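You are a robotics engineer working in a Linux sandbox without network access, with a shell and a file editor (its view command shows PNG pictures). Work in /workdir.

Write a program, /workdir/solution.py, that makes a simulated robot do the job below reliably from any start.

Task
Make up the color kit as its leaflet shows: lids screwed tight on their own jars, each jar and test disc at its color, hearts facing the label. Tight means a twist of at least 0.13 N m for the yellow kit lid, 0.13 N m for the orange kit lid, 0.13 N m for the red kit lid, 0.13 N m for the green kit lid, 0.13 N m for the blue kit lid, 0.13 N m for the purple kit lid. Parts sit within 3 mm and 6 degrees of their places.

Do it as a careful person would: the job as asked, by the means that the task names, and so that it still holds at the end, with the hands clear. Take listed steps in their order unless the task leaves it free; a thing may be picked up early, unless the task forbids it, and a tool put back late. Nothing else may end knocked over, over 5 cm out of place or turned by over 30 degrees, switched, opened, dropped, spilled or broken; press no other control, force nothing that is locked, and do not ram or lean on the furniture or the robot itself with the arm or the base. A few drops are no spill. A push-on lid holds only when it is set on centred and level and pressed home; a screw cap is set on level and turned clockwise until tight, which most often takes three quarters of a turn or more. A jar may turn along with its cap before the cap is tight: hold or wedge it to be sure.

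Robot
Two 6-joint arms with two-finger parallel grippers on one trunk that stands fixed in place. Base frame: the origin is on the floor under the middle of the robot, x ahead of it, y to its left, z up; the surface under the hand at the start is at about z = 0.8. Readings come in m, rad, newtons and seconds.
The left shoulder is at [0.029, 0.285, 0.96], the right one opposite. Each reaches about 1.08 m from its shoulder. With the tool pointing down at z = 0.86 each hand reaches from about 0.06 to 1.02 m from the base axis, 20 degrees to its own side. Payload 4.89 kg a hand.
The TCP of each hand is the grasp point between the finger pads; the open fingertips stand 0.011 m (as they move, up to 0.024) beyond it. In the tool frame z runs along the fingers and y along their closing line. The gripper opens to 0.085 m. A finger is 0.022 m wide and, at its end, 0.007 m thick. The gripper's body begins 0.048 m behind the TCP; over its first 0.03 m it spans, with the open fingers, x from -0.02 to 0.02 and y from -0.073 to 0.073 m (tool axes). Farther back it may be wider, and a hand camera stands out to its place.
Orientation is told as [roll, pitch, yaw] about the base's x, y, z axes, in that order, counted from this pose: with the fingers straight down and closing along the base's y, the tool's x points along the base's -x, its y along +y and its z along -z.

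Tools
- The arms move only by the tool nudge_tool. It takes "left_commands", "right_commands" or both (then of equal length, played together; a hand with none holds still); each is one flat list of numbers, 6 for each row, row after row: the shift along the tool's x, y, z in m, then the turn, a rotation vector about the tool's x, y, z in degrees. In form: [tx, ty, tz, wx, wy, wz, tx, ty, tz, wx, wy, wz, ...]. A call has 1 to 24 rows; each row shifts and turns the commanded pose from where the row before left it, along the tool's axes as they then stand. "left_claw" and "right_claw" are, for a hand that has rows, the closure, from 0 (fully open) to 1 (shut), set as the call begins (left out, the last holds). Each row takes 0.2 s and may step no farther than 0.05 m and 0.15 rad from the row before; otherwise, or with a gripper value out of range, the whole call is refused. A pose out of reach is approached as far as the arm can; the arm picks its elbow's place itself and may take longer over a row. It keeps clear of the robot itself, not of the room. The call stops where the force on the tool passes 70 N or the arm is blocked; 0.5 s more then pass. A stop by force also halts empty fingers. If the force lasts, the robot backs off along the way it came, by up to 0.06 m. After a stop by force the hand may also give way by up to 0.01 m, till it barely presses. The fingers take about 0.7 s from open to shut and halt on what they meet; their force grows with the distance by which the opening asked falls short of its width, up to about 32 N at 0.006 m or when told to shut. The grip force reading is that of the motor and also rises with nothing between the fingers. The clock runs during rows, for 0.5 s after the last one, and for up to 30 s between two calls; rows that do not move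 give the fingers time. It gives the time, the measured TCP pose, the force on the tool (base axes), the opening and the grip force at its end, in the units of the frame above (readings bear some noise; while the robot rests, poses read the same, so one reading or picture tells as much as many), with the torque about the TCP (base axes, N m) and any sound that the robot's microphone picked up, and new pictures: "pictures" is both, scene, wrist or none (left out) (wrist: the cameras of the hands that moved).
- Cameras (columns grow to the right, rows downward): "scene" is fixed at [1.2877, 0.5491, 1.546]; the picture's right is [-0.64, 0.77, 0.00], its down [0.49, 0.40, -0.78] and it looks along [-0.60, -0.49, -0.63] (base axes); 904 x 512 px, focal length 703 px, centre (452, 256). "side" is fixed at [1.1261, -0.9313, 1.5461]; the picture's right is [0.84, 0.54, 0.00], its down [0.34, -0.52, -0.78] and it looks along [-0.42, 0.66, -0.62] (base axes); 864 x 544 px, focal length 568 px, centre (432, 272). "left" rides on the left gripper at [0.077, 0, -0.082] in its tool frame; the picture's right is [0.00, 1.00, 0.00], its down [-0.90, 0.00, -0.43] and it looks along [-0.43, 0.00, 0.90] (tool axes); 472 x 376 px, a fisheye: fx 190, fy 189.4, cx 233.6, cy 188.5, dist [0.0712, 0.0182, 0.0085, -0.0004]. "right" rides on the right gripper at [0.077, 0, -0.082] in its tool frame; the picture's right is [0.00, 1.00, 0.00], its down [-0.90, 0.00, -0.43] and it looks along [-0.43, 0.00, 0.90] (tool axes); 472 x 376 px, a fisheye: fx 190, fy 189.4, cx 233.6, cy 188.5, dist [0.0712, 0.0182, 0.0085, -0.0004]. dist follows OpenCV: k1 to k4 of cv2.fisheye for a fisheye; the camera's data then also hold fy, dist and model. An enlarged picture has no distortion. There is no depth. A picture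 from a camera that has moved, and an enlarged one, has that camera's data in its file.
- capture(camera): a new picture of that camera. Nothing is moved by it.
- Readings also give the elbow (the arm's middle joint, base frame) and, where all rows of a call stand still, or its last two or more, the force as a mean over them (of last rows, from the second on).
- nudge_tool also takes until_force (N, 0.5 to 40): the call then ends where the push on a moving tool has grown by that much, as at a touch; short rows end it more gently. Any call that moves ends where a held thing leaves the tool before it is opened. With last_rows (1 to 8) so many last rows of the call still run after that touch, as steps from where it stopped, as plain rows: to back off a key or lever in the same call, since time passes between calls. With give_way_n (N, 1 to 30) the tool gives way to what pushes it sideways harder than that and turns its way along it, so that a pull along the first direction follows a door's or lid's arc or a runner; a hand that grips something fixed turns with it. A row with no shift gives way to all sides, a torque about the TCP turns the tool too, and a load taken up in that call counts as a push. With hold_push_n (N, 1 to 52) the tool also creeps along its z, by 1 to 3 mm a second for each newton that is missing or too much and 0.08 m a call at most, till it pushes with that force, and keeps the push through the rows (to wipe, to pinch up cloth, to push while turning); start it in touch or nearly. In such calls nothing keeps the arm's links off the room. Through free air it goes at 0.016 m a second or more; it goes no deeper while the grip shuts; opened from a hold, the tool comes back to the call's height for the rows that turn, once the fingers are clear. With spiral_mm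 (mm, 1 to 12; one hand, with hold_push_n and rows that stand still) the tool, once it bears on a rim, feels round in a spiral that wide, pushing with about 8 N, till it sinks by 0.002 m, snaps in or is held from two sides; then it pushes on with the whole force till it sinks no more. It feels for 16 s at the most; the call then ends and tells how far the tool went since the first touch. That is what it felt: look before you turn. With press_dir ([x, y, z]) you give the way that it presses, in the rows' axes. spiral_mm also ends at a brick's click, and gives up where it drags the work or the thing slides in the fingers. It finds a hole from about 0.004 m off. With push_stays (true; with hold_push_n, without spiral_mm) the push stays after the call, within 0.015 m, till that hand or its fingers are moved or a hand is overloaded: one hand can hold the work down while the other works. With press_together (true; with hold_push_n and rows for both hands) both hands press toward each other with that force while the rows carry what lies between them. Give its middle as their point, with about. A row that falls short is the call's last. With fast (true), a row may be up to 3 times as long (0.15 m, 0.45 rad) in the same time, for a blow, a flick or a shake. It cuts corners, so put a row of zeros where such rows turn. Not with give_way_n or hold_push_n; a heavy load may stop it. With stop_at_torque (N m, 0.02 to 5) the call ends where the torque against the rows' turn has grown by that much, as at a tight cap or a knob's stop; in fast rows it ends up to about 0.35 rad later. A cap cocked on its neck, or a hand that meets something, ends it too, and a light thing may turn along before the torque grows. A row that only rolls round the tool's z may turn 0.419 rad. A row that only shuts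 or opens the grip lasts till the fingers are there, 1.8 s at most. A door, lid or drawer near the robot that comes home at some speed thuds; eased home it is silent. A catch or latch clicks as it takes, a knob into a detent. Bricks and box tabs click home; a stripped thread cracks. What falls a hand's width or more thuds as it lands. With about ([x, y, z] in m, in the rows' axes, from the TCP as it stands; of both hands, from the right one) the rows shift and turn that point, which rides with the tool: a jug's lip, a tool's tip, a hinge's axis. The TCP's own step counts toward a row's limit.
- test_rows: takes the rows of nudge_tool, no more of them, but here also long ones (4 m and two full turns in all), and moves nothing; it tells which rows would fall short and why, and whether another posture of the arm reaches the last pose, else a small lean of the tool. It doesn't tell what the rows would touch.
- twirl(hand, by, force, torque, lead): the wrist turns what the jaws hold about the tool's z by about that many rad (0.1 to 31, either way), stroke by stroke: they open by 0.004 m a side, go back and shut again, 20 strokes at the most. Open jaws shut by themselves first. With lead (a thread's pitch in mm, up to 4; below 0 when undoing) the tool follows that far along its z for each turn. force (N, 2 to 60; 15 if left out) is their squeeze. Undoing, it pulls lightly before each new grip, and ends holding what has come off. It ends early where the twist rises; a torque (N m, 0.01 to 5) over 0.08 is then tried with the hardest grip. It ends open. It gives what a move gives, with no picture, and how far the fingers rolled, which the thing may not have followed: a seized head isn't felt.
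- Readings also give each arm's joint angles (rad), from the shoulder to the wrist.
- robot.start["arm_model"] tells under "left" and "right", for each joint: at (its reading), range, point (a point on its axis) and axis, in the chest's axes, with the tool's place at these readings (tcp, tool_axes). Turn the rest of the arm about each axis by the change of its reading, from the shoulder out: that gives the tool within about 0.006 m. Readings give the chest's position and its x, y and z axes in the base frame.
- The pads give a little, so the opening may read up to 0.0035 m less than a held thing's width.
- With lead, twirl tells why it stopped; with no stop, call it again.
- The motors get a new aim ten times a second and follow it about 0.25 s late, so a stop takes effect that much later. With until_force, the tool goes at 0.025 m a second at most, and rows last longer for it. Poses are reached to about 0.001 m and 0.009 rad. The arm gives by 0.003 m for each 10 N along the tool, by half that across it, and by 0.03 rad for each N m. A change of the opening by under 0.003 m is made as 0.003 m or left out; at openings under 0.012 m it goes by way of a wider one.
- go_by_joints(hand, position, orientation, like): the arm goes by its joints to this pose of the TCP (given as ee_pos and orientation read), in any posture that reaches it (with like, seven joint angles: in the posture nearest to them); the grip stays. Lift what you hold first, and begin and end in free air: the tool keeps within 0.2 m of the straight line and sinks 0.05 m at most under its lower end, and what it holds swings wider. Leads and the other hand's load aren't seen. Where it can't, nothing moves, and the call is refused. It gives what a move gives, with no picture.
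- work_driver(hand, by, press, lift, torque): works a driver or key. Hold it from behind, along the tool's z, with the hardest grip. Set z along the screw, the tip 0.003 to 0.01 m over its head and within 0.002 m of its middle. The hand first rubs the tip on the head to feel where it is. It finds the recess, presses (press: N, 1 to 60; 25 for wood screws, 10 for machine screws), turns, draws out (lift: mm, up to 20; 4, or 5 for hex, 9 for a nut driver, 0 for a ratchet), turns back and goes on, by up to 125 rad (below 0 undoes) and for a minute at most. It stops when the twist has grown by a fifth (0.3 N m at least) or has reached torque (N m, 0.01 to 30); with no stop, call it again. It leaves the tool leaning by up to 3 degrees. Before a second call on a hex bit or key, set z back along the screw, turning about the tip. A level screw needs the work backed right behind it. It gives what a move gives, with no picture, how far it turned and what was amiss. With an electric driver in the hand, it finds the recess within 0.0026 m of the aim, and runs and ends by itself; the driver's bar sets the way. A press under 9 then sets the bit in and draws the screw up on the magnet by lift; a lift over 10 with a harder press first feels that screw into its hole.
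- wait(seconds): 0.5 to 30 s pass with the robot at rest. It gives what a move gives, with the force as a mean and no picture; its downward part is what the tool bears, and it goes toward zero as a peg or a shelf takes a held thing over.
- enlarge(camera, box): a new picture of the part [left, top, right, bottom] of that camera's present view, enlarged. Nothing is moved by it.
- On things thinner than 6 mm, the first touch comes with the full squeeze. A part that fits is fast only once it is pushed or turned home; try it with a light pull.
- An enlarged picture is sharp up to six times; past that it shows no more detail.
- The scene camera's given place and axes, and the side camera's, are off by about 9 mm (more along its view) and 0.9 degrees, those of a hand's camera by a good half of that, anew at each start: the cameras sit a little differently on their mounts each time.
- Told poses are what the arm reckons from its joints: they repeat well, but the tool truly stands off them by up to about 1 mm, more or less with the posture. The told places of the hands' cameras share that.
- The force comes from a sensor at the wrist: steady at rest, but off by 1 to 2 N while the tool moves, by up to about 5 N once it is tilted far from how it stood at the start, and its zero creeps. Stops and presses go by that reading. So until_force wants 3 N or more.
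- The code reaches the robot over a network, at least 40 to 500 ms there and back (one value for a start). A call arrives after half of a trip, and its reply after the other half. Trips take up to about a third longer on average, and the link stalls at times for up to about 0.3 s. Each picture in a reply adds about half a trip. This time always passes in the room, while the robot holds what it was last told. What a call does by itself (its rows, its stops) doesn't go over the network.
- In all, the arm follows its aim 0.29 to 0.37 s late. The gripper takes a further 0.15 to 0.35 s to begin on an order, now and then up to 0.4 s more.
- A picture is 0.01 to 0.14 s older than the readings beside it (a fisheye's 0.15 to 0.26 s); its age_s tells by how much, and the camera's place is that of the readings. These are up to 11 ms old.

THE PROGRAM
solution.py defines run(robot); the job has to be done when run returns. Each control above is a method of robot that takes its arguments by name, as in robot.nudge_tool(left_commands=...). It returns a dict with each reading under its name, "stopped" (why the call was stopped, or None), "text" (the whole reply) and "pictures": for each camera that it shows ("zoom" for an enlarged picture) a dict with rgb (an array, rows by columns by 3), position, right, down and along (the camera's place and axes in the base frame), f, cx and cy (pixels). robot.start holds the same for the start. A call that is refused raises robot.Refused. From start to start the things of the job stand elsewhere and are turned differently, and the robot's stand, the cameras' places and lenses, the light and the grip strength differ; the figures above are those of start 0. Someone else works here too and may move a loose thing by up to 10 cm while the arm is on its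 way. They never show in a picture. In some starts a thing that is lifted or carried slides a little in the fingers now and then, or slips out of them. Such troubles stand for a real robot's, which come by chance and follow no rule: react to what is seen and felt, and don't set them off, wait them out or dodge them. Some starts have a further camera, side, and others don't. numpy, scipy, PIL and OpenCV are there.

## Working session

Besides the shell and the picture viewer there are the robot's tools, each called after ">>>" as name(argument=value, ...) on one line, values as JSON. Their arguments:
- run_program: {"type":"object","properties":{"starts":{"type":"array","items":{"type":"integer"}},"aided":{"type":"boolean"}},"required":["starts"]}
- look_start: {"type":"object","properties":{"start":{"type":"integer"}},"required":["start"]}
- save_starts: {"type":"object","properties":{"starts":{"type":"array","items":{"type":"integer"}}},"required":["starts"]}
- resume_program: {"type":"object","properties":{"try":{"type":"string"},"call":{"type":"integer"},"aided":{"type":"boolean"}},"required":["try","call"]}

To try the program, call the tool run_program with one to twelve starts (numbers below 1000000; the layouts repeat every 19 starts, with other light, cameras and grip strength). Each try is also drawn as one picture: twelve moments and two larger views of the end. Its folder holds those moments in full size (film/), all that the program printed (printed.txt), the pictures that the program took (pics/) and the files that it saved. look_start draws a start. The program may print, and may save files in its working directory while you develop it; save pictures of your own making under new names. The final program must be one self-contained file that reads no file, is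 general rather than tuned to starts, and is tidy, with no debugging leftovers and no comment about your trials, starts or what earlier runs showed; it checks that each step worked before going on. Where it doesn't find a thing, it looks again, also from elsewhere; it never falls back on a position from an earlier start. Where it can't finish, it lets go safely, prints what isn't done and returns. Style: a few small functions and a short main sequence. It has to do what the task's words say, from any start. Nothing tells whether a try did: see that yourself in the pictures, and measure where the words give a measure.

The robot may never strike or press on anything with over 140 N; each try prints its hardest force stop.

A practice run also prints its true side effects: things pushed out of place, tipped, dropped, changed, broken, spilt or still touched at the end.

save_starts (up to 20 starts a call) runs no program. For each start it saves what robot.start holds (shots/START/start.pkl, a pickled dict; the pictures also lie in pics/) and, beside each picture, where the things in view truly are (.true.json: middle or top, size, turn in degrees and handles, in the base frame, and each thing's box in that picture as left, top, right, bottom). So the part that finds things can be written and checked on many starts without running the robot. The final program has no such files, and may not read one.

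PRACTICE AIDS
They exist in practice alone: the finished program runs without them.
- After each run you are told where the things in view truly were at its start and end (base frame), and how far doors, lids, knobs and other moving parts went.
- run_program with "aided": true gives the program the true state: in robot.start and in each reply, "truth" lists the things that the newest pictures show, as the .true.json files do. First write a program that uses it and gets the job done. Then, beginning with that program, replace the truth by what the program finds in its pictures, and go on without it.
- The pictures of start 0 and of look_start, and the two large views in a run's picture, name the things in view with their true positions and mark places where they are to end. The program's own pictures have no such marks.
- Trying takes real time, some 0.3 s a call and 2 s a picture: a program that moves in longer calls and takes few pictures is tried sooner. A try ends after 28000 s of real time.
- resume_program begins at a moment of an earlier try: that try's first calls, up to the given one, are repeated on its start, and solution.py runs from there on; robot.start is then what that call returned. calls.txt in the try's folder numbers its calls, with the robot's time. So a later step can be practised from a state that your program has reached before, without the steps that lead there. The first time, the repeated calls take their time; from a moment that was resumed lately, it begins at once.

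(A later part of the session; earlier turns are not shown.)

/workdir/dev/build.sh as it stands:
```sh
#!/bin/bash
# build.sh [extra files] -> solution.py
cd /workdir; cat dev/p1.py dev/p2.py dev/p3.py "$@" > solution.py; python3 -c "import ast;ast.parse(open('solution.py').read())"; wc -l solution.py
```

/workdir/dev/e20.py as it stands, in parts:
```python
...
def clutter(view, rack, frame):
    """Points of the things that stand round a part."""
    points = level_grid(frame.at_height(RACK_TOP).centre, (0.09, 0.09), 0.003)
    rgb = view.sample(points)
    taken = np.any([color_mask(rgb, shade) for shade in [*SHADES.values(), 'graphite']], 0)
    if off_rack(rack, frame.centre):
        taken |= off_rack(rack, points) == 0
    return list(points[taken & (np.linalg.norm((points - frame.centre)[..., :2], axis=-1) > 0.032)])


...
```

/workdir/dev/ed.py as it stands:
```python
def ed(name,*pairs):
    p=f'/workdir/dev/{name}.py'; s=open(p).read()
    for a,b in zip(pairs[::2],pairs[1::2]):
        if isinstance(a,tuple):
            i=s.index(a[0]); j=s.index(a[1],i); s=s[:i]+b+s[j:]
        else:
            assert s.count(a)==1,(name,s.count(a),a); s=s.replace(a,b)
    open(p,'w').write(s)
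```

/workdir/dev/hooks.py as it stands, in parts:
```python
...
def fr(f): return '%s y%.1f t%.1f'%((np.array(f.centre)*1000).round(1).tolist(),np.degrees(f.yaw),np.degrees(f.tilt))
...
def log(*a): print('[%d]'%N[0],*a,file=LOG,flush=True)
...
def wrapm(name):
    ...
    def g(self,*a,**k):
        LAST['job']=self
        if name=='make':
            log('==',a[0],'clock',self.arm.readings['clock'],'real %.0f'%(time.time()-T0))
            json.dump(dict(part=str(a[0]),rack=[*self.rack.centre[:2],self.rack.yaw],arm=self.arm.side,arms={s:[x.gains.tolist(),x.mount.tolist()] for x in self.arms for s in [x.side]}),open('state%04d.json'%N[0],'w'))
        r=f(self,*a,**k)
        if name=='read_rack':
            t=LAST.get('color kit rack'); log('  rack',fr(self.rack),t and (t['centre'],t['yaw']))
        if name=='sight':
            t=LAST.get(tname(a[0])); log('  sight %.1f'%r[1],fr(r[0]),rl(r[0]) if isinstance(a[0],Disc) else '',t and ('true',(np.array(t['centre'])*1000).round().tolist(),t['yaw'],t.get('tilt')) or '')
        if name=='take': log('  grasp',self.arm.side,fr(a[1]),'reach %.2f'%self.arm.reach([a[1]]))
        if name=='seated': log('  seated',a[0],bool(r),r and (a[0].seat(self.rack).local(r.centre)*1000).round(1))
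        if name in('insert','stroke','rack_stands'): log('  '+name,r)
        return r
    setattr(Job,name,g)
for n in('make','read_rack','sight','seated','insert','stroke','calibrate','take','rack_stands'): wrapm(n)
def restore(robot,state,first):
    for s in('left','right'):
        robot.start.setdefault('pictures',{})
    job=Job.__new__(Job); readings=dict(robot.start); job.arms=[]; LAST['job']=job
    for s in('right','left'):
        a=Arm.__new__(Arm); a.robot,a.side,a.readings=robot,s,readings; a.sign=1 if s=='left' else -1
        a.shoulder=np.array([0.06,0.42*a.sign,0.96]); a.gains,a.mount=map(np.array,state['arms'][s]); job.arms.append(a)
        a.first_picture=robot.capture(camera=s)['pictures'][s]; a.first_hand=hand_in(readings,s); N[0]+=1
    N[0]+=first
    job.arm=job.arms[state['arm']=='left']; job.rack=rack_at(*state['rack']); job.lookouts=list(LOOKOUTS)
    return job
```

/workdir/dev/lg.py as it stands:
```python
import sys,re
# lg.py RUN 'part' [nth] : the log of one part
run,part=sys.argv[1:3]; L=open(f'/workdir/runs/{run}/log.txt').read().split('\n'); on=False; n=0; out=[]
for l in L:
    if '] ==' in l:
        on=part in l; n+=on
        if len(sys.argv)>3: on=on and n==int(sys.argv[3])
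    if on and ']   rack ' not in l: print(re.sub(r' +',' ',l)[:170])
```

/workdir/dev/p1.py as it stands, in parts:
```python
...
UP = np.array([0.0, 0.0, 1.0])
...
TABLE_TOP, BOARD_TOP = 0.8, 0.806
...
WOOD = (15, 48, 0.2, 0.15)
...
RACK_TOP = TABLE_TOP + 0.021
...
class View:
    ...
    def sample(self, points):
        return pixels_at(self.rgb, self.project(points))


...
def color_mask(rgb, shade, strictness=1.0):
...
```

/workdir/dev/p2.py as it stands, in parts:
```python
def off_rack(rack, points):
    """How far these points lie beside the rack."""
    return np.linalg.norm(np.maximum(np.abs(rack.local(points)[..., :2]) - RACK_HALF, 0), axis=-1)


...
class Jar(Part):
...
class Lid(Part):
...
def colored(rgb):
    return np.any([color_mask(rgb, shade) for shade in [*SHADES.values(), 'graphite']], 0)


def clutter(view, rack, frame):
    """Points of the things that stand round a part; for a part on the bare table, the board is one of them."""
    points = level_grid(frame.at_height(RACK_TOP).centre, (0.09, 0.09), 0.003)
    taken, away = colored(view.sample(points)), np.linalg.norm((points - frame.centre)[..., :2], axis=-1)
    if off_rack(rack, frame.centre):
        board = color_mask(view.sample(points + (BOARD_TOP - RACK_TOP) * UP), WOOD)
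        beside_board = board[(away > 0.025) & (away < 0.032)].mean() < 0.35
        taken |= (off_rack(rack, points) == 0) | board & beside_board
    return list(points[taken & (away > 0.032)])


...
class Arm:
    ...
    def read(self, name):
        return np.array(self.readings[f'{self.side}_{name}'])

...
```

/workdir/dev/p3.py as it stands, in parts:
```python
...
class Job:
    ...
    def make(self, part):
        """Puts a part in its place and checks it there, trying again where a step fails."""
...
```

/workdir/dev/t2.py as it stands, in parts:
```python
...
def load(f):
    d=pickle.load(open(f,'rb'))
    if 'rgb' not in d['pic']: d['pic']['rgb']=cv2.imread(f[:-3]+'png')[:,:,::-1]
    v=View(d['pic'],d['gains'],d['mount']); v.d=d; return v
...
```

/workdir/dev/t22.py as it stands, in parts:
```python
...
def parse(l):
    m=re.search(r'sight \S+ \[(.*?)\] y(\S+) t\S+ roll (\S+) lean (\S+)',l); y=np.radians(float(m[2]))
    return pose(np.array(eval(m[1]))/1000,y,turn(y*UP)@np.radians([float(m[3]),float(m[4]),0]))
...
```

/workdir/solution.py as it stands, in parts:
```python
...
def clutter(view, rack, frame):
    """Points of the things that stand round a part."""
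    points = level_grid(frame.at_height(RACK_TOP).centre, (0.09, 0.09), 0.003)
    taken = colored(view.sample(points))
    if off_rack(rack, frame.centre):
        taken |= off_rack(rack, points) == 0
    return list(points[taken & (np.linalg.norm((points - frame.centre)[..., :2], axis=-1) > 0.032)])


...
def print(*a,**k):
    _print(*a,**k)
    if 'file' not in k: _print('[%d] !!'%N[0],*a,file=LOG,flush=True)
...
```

```bash
cd /workdir/dev; python3 - <<'E'
from ed import ed
ed('p2', '''    taken, away = colored(view.sample(points)), np.linalg.norm((points - frame.centre)[..., :2], axis=-1)
    if off_rack(rack, frame.centre):
        board = color_mask(view.sample(points + (BOARD_TOP - RACK_TOP) * UP), WOOD)
        beside_board = board[(away > 0.025) & (away < 0.032)].mean() < 0.35
        taken |= (off_rack(rack, points) == 0) | board & beside_board
    return list(points[taken & (away > 0.032)])
''','''    taken = colored(view.sample(points))
    if off_rack(rack, frame.centre):
        taken |= off_rack(rack, points) == 0
    return list(points[taken & (np.linalg.norm((points - frame.centre)[..., :2], axis=-1) > 0.032)])
''',
'''    """Points of the things that stand round a part; for a part on the bare table, the board is one of them."""''','''    """Points of the things that stand round a part."""''')
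s=open('hooks.py').read()
s=s.replace("        if name=='take':","        if name=='measure': log('  measure',r and fr(r))\n        if name=='take':").replace("'take','rack_stands')","'take','rack_stands','measure')").replace("a.first_picture=robot","a.view=None; a.first_picture=robot")
open('hooks.py','w').write(s)
E
cat x18.py; cat x3.py | head -30; ls ../runs/022_start39/state* | tr '\n' ' ' | sed 's/..\/runs\/022_start39\///g'; python3 lg.py 022_start39 'blue jar' 1 | head -40; sed -n '68,82p' ../runs/022_start39/calls.txt
```

```text
def run(robot):
    job = Job(robot)
    parts = [Disc(color) for color in SHADES] + [Block('graphite'), Bottle('green')]
    for arm in job.arms:
        job.use(arm)
        job.calibrate()
    for part in parts:
        job.make(part)
    job.arm.park()
    print([str(p) for p in parts if not p.done])
S={0: {'part': 'purple lid', 'rack': [0.6272990077667936, 0.050176514470725984, 0.0006998772228009989], 'arm': 'left', 'arms': {'left': [[1.0017187595367432, 1.000617265701294, 0.9980571866035461], [-0.00037368711259349593, 0.0016346955222685702, -0.008187030806667803, -0.0020586687004321928, 0.009481296069313788, 0.011322612822754942]], 'right': [[0.979496419429779, 1.0051900148391724, 1.0160466432571411], [0.0020279275933378213, 0.002141514900244424, -0.0025876279589659074, -0.013726702896236953, -0.007158411516038651, 0.0008352791548503886]]}}}
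def run(robot):
    job=restore(robot,S[0],108); arm=job.arm=job.arms['right']; home=arm.hand
    def see(tag):
        arm.zoom(home.centre-0.03*UP,0.05); log(tag,'jar',LAST['purple kit jar']['yaw'],'lid',LAST.get('purple kit lid',{}).get('yaw'),LAST.get('purple kit lid',{}).get('centre'))
    see('start')
    for sg,deg,th in ((-1,3,0.10),(-1,3,0.13),(1,18,0.18),(1,6,0.18),(1,6,0.22),(1,6,0.26),(-1,3,0.13),(-1,3,0.16),(-1,3,0.2),(-1,3,0.24)):
        arm.play([(0,0,-0.015,0,0,0)]*2); top=pose(home.centre,arm.middle_yaw+1.0); arm.move(top.shifted(0.012*UP),opening=0.024)
        arm.feel((top.shifted(0.008*UP),0.004),(top.shifted(-0.008*UP),0.002))
        arm.play([np.zeros(6)]*6,hold_push_n=40)
        arm.play([(0,0,0,0,0,sg*deg)]*10,hold_push_n=40,stop_at_torque=th)
        see(str((sg,deg,th)))
    arm.play([(0,0,-0.015,0,0,0)]*3)
state0036.json state0058.json state0169.json state0192.json state0215.json state0239.json state0262.json state0320.json state0380.json state0477.json state0535.json state0583.json state0609.json state0632.json state0656.json state0683.json state0706.json state0728.json state0909.json state0986.json state1079.json state1136.json state1240.json [58] == blue jar clock 94.5 real 167
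[63] sight 0.0 [571.9, 231.3, 821.7] y-2.8 t2.2 
[64] sight 2.6 [597.6, 163.6, 820.5] y63.3 t0.6 
[67] sight 2.2 [598.2, 164.0, 820.5] y179.5 t0.7 
[69] l [4] [597.3, 163.8, 841.9] y-29.9 t0.8 F [-0.3, 0.2, 0.9] Tz 0.01 w 0.0524 
[70] l [] [597.3, 163.8, 842.0] y-29.9 t0.8 F [-0.4, 0.2, 1.1] Tz 0.01 w 0.0368 
[71] grasp left [598.0, 164.0, 841.4] y-30.0 t0.7 reach 0.61
[73] l [] [606.1, 13.7, 898.4] y-3.2 t0.2 F [0.8, 1.1, 0.6] Tz -0.01 w 0.0 row 4 (): the held thing left the tool; 
[75] l [] [606.8, 5.5, 898.6] y-1.7 t0.1 F [0.0, 1.1, 0.0] Tz 0.0 w 0.0456 
[76] !! blue jar: not in the fingers
[77] l [] [607.1, 5.6, 920.5] y-1.7 t0.1 F [0.3, -0.2, -0.2] Tz -0.01 w 0.0516 
[81] sight 0.0 [607.2, 5.5, 828.1] y179.2 t0.0 
[81] seated blue jar False None
[86] sight 0.0 [571.9, 231.4, 821.7] y-1.9 t2.1 
[87] sight 2.5 [612.6, 116.4, 825.9] y81.7 t0.9 
[90] sight 2.4 [609.3, 114.6, 824.3] y179.3 t0.6 
[92] l [4] [610.2, 114.7, 845.5] y90.1 t0.7 F [0.3, 1.2, 0.6] Tz 0.01 w 0.0524 
[93] l [] [610.5, 114.8, 847.4] y90.1 t0.7 F [0.1, 0.0, 5.5] Tz 0.0 w 0.0348 
[94] grasp left [609.6, 114.7, 845.2] y90.0 t0.6 reach 0.65
[97] rack_stands True
[98] held 0.8 [603.8, 6.1, 874.6] y176.3 t0.6 d [-3.2 0.7 -2.4]
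[99] l [4] [609.9, 4.3, 861.8] y-2.5 t0.7 F [-0.3, 0.3, 1.3] Tz 0.01 w 0.0344 row 14 (): F by as much as was asked; th 
[100] l [8] [610.1, 4.4, 861.9] y-2.5 t0.6 F [-3.7, 0.0, 7.5] Tz 0.01 w 0.0344 
[101] l [8, 3] [608.8, 4.8, 856.0] y-2.4 t1.3 F [-0.5, 0.7, 2.1] Tz 0.01 w 0.0344 row 2 (): it sank and bears again, or is ['the left tool went since the first touch: [-0
[101] insert False
[104] rack_stands True
[105] held 0.9 [604.1, 5.8, 875.7] y175.6 t0.4 d [-2.9 0.7 -2.5]
[106] l [4] [609.9, 4.5, 861.4] y-1.9 t0.3 F [-0.9, 0.7, 0.6] Tz 0.0 w 0.0344 row 14 (): F by as much as was asked; th 
[107] l [8] [609.3, 4.6, 860.6] y-1.9 t0.3 F [-6.1, 1.4, 9.3] Tz 0.03 w 0.0344 
[108] l [8, 3] [607.2, 4.9, 856.3] y-1.3 t0.5 F [3.4, -1.7, 8.8] Tz 0.0 w 0.0344 ['the left tool went since the first touch: [-0.0021, 0.0004, -0.0043]']
[108] insert False
[111] rack_stands True
[112] held 1.2 [604.0, 6.5, 876.1] y176.4 t3.1 d [-3.1 0.9 -2.5]
[113] l [4] [610.3, 2.8, 862.2] y-5.9 t3.1 F [0.1, 0.8, 1.2] Tz 0.0 w 0.0344 row 14 (): F by as much as was asked; th 
[114] l [8] [610.3, 2.8, 862.1] y-5.9 t3.0 F [-1.1, 1.6, 6.9] Tz 0.0 w 0.0344 
[115] l [8, 3] [608.8, 3.4, 855.8] y-5.9 t3.0 F [-0.7, 0.6, 1.3] Tz -0.01 w 0.0344 row 2 (): it sank and bears again, or is ['the left tool went since the first touch: [-
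[115] insert False
[119] l [4] [609.7, 114.1, 848.4] y90.1 t0.6 F [0.0, 0.1, 1.0] Tz 0.0 w 0.0344 row 13 (): F by as much as was asked; th 
[120] l [8] [609.9, 114.1, 848.4] y89.7 t0.7 F [-0.6, -1.1, 9.4] Tz 0.03 w 0.0344 
[121] l [] [609.8, 114.2, 848.3] y89.7 t0.7 F [-0.4, -0.2, 0.3] Tz -0.01 w 0.046 
68 108.6 s nudge_tool
69 112.7 s nudge_tool
70 114.3 s nudge_tool
71 115.6 s nudge_tool
72 116.9 s nudge_tool
73 118.5 s nudge_tool
74 119.8 s nudge_tool
75 121.5 s nudge_tool
76 122.8 s nudge_tool
77 124.3 s nudge_tool
78 125.7 s nudge_tool
79 126.0 s enlarge
80 128.3 s nudge_tool
81 128.5 s enlarge
82 130.4 s nudge_tool
```

```bash
cd /workdir/dev; cat > mk.py <<'E'
import sys,glob,json,subprocess,textwrap
run,call=sys.argv[1],int(sys.argv[2]); code=sys.stdin.read()
f=[f for f in sorted(glob.glob(f'/workdir/runs/{run}/state*.json')) if int(f[-9:-5])<=call][-1]
S=json.load(open(f))
if len(sys.argv)>3: S['arm']=sys.argv[3]
open('/workdir/dev/xr.py','w').write(f"\n\ndef H(p):\n    p.handled=True; return p\ndef run(robot):\n    job=restore(robot,{S!r},{call}); job.right,job.left=job.arms\n"+textwrap.indent(code,'    '))
subprocess.run(['/workdir/dev/build.sh','dev/hooks.py','dev/xr.py'])
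E
python3 mk.py 022_start39 77 <<'E'
job.make(H(Jar('blue')))
E
```

```text
1224 solution.py
```

>>> resume_program(try="022_start39", call=77)

```text
start 39: the program ran to its end; ended at 172 s after 32 calls; force stops 0; side effects: none; picture: runs/023_start39/film.png
truly, at the start (base frame, m): color kit rack middle [0.631, -0.024, 0.813], turned -92.0 degrees; yellow kit jar middle [0.638, 0.229, 0.82], turned -92.0 degrees; yellow test disc middle [0.633, -0.307, 0.826], turned -92.0 degrees; orange kit jar middle [0.704, 0.155, 0.82], turned -92.0 degrees; orange test disc middle [0.693, -0.309, 0.826], turned -92.0 degrees; red kit jar middle [0.692, 0.311, 0.82], turned -126.0 degrees; red test disc middle [0.636, -0.197, 0.826], turned -92.0 degrees; green kit jar middle [0.75, 0.279, 0.819], turned 109.0 degrees; green test disc middle [0.695, -0.254, 0.826], turned -92.0 degrees; blue kit jar middle [0.597, 0.163, 0.82], turned 139.0 degrees; blue test disc middle [0.696, -0.199, 0.826], turned -92.0 degrees; purple kit jar middle [0.706, 0.227, 0.82], turned -92.0 degrees; purple test disc middle [0.635, -0.252, 0.826], turned -92.0 degrees; green kit bottle middle [0.68, -0.373, 0.834], turned -92.0 degrees; graphite block middle [0.58, -0.374, 0.812], turned -89.0 degrees; yellow kit lid middle [0.545, -0.177, 0.811], turned 163.0 degrees
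truly, at the end (base frame, m): color kit rack middle [0.631, -0.024, 0.813], turned -92.0 degrees; yellow kit jar middle [0.638, 0.229, 0.82], turned -92.0 degrees; yellow test disc middle [0.633, -0.307, 0.826], turned -92.0 degrees; orange kit jar middle [0.704, 0.155, 0.82], turned -92.0 degrees; orange test disc middle [0.693, -0.309, 0.826], turned -92.0 degrees; red kit jar middle [0.692, 0.311, 0.82], turned -126.0 degrees; red test disc middle [0.637, -0.197, 0.826], turned -92.0 degrees; green kit jar middle [0.75, 0.279, 0.819], turned 109.0 degrees; green test disc middle [0.695, -0.254, 0.826], turned -92.0 degrees; blue kit jar middle [0.606, 0.005, 0.828], turned 69.0 degrees; blue test disc middle [0.697, -0.199, 0.826], turned -92.0 degrees; purple kit jar middle [0.605, -0.051, 0.828], turned -139.0 degrees; purple test disc middle [0.635, -0.252, 0.826], turned -92.0 degrees; green kit bottle middle [0.68, -0.373, 0.834], turned -92.0 degrees; graphite block middle [0.58, -0.374, 0.812], turned -89.0 degrees; yellow kit lid middle [0.545, -0.177, 0.811], turned 163.0 degrees
```

```bash
cd /workdir; cut -c1-170 runs/023_start39/log.txt
```

```text
[79] == blue jar clock 124.3 real 194
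[81]   rack [631.3, -23.3, 821.0] y-1.6 t0.0 None
[83]   sight 0.0 [606.6, 5.5, 827.9] y179.4 t0.0  
[83]   seated blue jar False None
[88]   sight 0.0 [572.1, 231.3, 821.7] y-2.7 t2.2  
[89]   sight 2.4 [612.6, 116.3, 826.0] y80.9 t0.8  
[92]   sight 2.4 [612.3, 114.7, 820.5] y178.6 t0.6  
[94]   sight 1.8 [612.0, 114.4, 820.9] y-129.2 t0.5  
[94]   measure [612.3, 114.7, 820.6] y178.6 t0.6
[96]     l [4] [612.0, 114.3, 842.2] y90.0 t0.6 F [0.0, 0.3, 0.8] Tz 0.02 w 0.0524  
[97]     l [] [612.0, 114.3, 842.2] y90.0 t0.6 F [-0.1, 0.0, 0.4] Tz 0.01 w 0.0368  
[98]   grasp left [612.1, 114.7, 841.5] y90.0 t0.6 reach 0.64
[101]   rack_stands True
[102]   held 1.4 [607.6, 5.6, 877.8] y177.3 t0.6 d [ 0.1  0.5 -0.5]
[103]     l [4] [606.4, 5.6, 850.2] y-2.2 t0.6 F [0.5, 0.6, 0.9] Tz 0.01 w 0.0368 row 18 (): F by as much as was asked; th 
[103]   insert True
[104]     l [] [606.4, 5.5, 850.2] y-2.2 t0.6 F [0.4, 0.4, 0.1] Tz 0.01 w 0.0464  
[107]   rack [631.3, -23.1, 821.0] y-1.6 t0.0 None
[109]   sight 2.5 [605.6, 6.1, 829.9] y179.2 t0.4  
[109]   seated blue jar True [ 1.5 -0.5  1.9]
```

```bash
cd /workdir/dev; python3 mk.py 022_start39 406 right <<'E'
job.make(H(Lid('red')))
E
```

```text
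1224 solution.py
```

>>> resume_program(try="022_start39", call=406)

```text
start 39: the program ran to its end; ended at 903 s after 91 calls; force stops 1, the hardest at 70 N; side effects: none; picture: runs/024_start39/film.png
truly, at the start (base frame, m): color kit rack middle [0.631, -0.024, 0.813], turned -92.0 degrees; yellow kit jar middle [0.638, 0.229, 0.82], turned -92.0 degrees; yellow test disc middle [0.633, -0.307, 0.826], turned -92.0 degrees; orange kit jar middle [0.704, 0.155, 0.82], turned -92.0 degrees; orange test disc middle [0.693, -0.309, 0.826], turned -92.0 degrees; red kit jar middle [0.692, 0.311, 0.82], turned -126.0 degrees; red test disc middle [0.636, -0.197, 0.826], turned -92.0 degrees; green kit jar middle [0.75, 0.279, 0.819], turned 109.0 degrees; green test disc middle [0.695, -0.254, 0.826], turned -92.0 degrees; blue kit jar middle [0.597, 0.163, 0.82], turned 139.0 degrees; blue test disc middle [0.696, -0.199, 0.826], turned -92.0 degrees; purple kit jar middle [0.706, 0.227, 0.82], turned -92.0 degrees; purple test disc middle [0.635, -0.252, 0.826], turned -92.0 degrees; green kit bottle middle [0.68, -0.373, 0.834], turned -92.0 degrees; graphite block middle [0.58, -0.374, 0.812], turned -89.0 degrees; yellow kit lid middle [0.545, -0.177, 0.811], turned 163.0 degrees
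truly, at the end (base frame, m): color kit rack middle [0.674, -0.04, 0.813], turned -84.0 degrees; yellow kit jar middle [0.667, 0.222, 0.82], turned -93.0 degrees; yellow test disc middle [0.649, -0.313, 0.826], turned -93.0 degrees; orange kit jar middle [0.657, -0.034, 0.835], turned -104.0 degrees; orange test disc middle [0.709, -0.316, 0.826], turned -93.0 degrees; red kit jar middle [0.723, 0.302, 0.82], turned -128.0 degrees; red test disc middle [0.655, -0.204, 0.826], turned -93.0 degrees; green kit jar middle [0.785, 0.27, 0.818], turned 112.0 degrees; green test disc middle [0.712, -0.262, 0.826], turned -93.0 degrees; blue kit jar middle [0.606, -0.049, 0.835], turned 37.0 degrees; blue test disc middle [0.715, -0.207, 0.826], turned -93.0 degrees; purple kit jar middle [0.653, -0.071, 0.828], turned -128.0 degrees; purple test disc middle [0.652, -0.258, 0.826], turned -93.0 degrees; green kit bottle middle [0.694, -0.382, 0.834], turned -93.0 degrees; graphite block middle [0.594, -0.38, 0.812], turned -90.0 degrees; yellow kit lid middle [0.564, -0.182, 0.811], turned 162.0 degrees
red lid: not on its jar
red lid: the fingers did not get it
red lid: the fingers did not get it
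```

```bash
cd /workdir; cut -c1-170 runs/024_start39/log.txt | grep -v ' rack '
```

```text
[408] == red lid clock 752.9 real 2513
[415]   sight 0.0 [731.4, -62.3, 842.4] y179.0 t0.0  
[415]   seated red lid False None
[421]   sight 0.0 [724.5, 305.3, 808.2] y-118.5 t0.3  
[425]   sight 0.0 [726.7, 308.4, 807.2] y-122.2 t1.4  
[431]   sight 1.9 [568.5, -333.3, 812.2] y116.3 t0.6  
[434]   sight 1.8 [567.8, -333.3, 812.1] y178.6 t0.1  
[436]   sight 1.8 [568.5, -332.7, 811.1] y127.7 t0.1  
[436]   measure [569.1, -333.4, 810.2] y178.6 t0.1
[438]     r [4] [569.9, -333.1, 826.2] y-74.9 t0.2 F [0.9, -0.7, -0.1] Tz -0.04 w 0.0532 row 19 (): F by as much as was asked; th 
[440]     r [] [569.6, -333.0, 830.2] y-74.9 t0.2 F [1.0, -0.5, -0.9] Tz -0.04 w 0.0376  
[441]   grasp right [569.1, -333.3, 829.4] y-75.0 t0.1 reach 0.53
[444]   rack_stands True
[445]   held 1.8 [732.9, -63.4, 893.9] y-175.9 t0.2 d [0.3 0.2 0.2]
[446]     r [4] [730.6, -62.2, 855.7] y5.9 t0.3 F [0.3, -0.9, -0.8] Tz -0.03 w 0.0376  
[446]   insert True
[447]     r [] [730.7, -62.1, 855.7] y5.9 t0.3 F [0.5, -0.6, -0.7] Tz -0.03 w 0.0468  
[452]   sight 0.1 [732.8, -61.5, 841.1] y178.7 t19.3  
[452]   seated red lid False None
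[452] !! red lid: not on its jar
[453]     r [] [686.0, -62.1, 926.9] y0.0 t0.4 F [0.7, -0.7, -0.9] Tz -0.03 w 0.0528  
[457]   sight 0.1 [732.1, -61.4, 842.6] y179.3 t20.2  
[457]   seated red lid False None
[461]   sight 1.9 [727.0, -65.6, 822.9] y-139.9 t0.4  
[468]   sight 1.7 [727.5, -62.2, 822.8] y179.4 t1.2  
[470]   sight 1.7 [728.8, -64.5, 822.8] y-129.3 t1.2  
[470]   measure [730.8, -62.2, 818.1] y179.4 t1.2
[472]     l [4] [731.4, -62.7, 841.4] y-14.9 t0.9 F [-0.2, 0.5, 1.3] Tz 0.01 w 0.0532 row 16 (): F by as much as was asked; th 
[472] !! red lid: the fingers did not get it
[473]     l [] [731.4, -62.7, 841.5] y-14.9 t1.0 F [0.0, 0.8, 1.0] Tz 0.0 w 0.0532  
[478]   sight 0.1 [733.0, -60.9, 842.4] y179.4 t20.0  
[478]   seated red lid False None
[484]   sight 1.9 [727.2, -65.5, 822.8] y-140.1 t0.3  
[491]   sight 1.7 [727.4, -62.1, 822.8] y178.7 t1.1  
[493]   sight 1.7 [728.6, -64.5, 822.8] y-129.5 t1.3  
[493]   measure [730.6, -62.1, 818.1] y178.7 t1.1
[495]     l [4] [731.0, -62.1, 841.7] y-30.0 t1.0 F [0.5, 0.8, 1.7] Tz 0.01 w 0.0532 row 16 (): F by as much as was asked; th 
[495] !! red lid: the fingers did not get it
[496]     l [] [731.0, -62.0, 841.7] y-30.0 t1.0 F [0.5, 0.6, 1.0] Tz 0.0 w 0.0532  
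```

```bash
cd /workdir; dev/build.sh; awk 'length>120{print FILENAME": "FNR}' solution.py; python3 -m pyflakes solution.py 2>&1 | head; python3 - <<'E'
import ast,re
s=open('/workdir/solution.py').read(); t=ast.parse(s)
names=set()
for n in ast.walk(t):
    if isinstance(n,(ast.FunctionDef,ast.ClassDef)): names.add(n.name)
    if isinstance(n,ast.Name) and isinstance(n.ctx,ast.Store): names.add(n.id)
    if isinstance(n,ast.Attribute) and isinstance(n.ctx,ast.Store): names.add(n.attr)
print([n for n in names if len(re.findall(r'\b%s\b'%n,s))<2])
E
grep -n "def take" -A22 solution.py; grep -n "^def run" -A22 solution.py; cp dev/p1.py dev/p1_025.py; cp dev/p2.py dev/p2_025.py; cp dev/p3.py dev/p3_025.py
```

```text
1140 solution.py
python3.13: No module named pyflakes
['run', '__str__']
969:    def take(self, part, grasp):
970-        """Shuts the fingers on a part and lifts it."""
971-        arm, above = self.arm, grasp.backed(0.055)
972-        arm.move(above, opening=part.width + (0.009 if part.askew else part.play))
973-        part.handled = True
974-        touched = arm.feel((above, 0.004), (grasp, 0.004), (grasp.backed(-2.5 * part.floor), 0.002))
975-        if not touched or arm.hand.centre[2] < grasp.centre[2] + 0.002:
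976-            if part.floor:
977-                arm.move(arm.hand.backed(part.floor) if touched else grasp)
978-            arm.set_fingers(0)
979-        if not self.holds(part):
980-            part.snags.extend(fingers(grasp))
981-            raise Trouble('the fingers did not get it')
982-        arm.move(arm.hand.shifted(0.02 * UP))
983-        self.check_hold(part)
984-
985-    def holds(self, part):
986-        return max(part.width - 0.004, 0.0005) < self.arm.read('gripper_width') < part.width + 0.003
987-
988-    def check_hold(self, part):
989-        if not self.holds(part):
990-            raise Trouble('not in the fingers')
991-
1124:def run(robot):
1125-    job = Job(robot)
1126-    far_row_first = sorted(POCKETS, key=lambda color: -POCKETS[color][0])
1127-    parts = [*map(Jar, POCKETS), *map(Lid, POCKETS), *map(Disc, far_row_first), Bottle('green'), Block('graphite')]
1128-    try:
1129-        for arm in job.arms:
1130-            job.use(arm)
1131-            job.calibrate()
1132-        job.read_rack()
1133-        for _ in range(2):
1134-            if not all(part.done for part in parts):
1135-                job.make_all(parts)
1136-        job.arm.park()
1137-    except Trouble as trouble:
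1138-        print(trouble)
1139-    undone = ', '.join(str(part) for part in parts if not part.done)
1140-    print(f'Not done: {undone}.' if undone else 'The kit is made up.')
```

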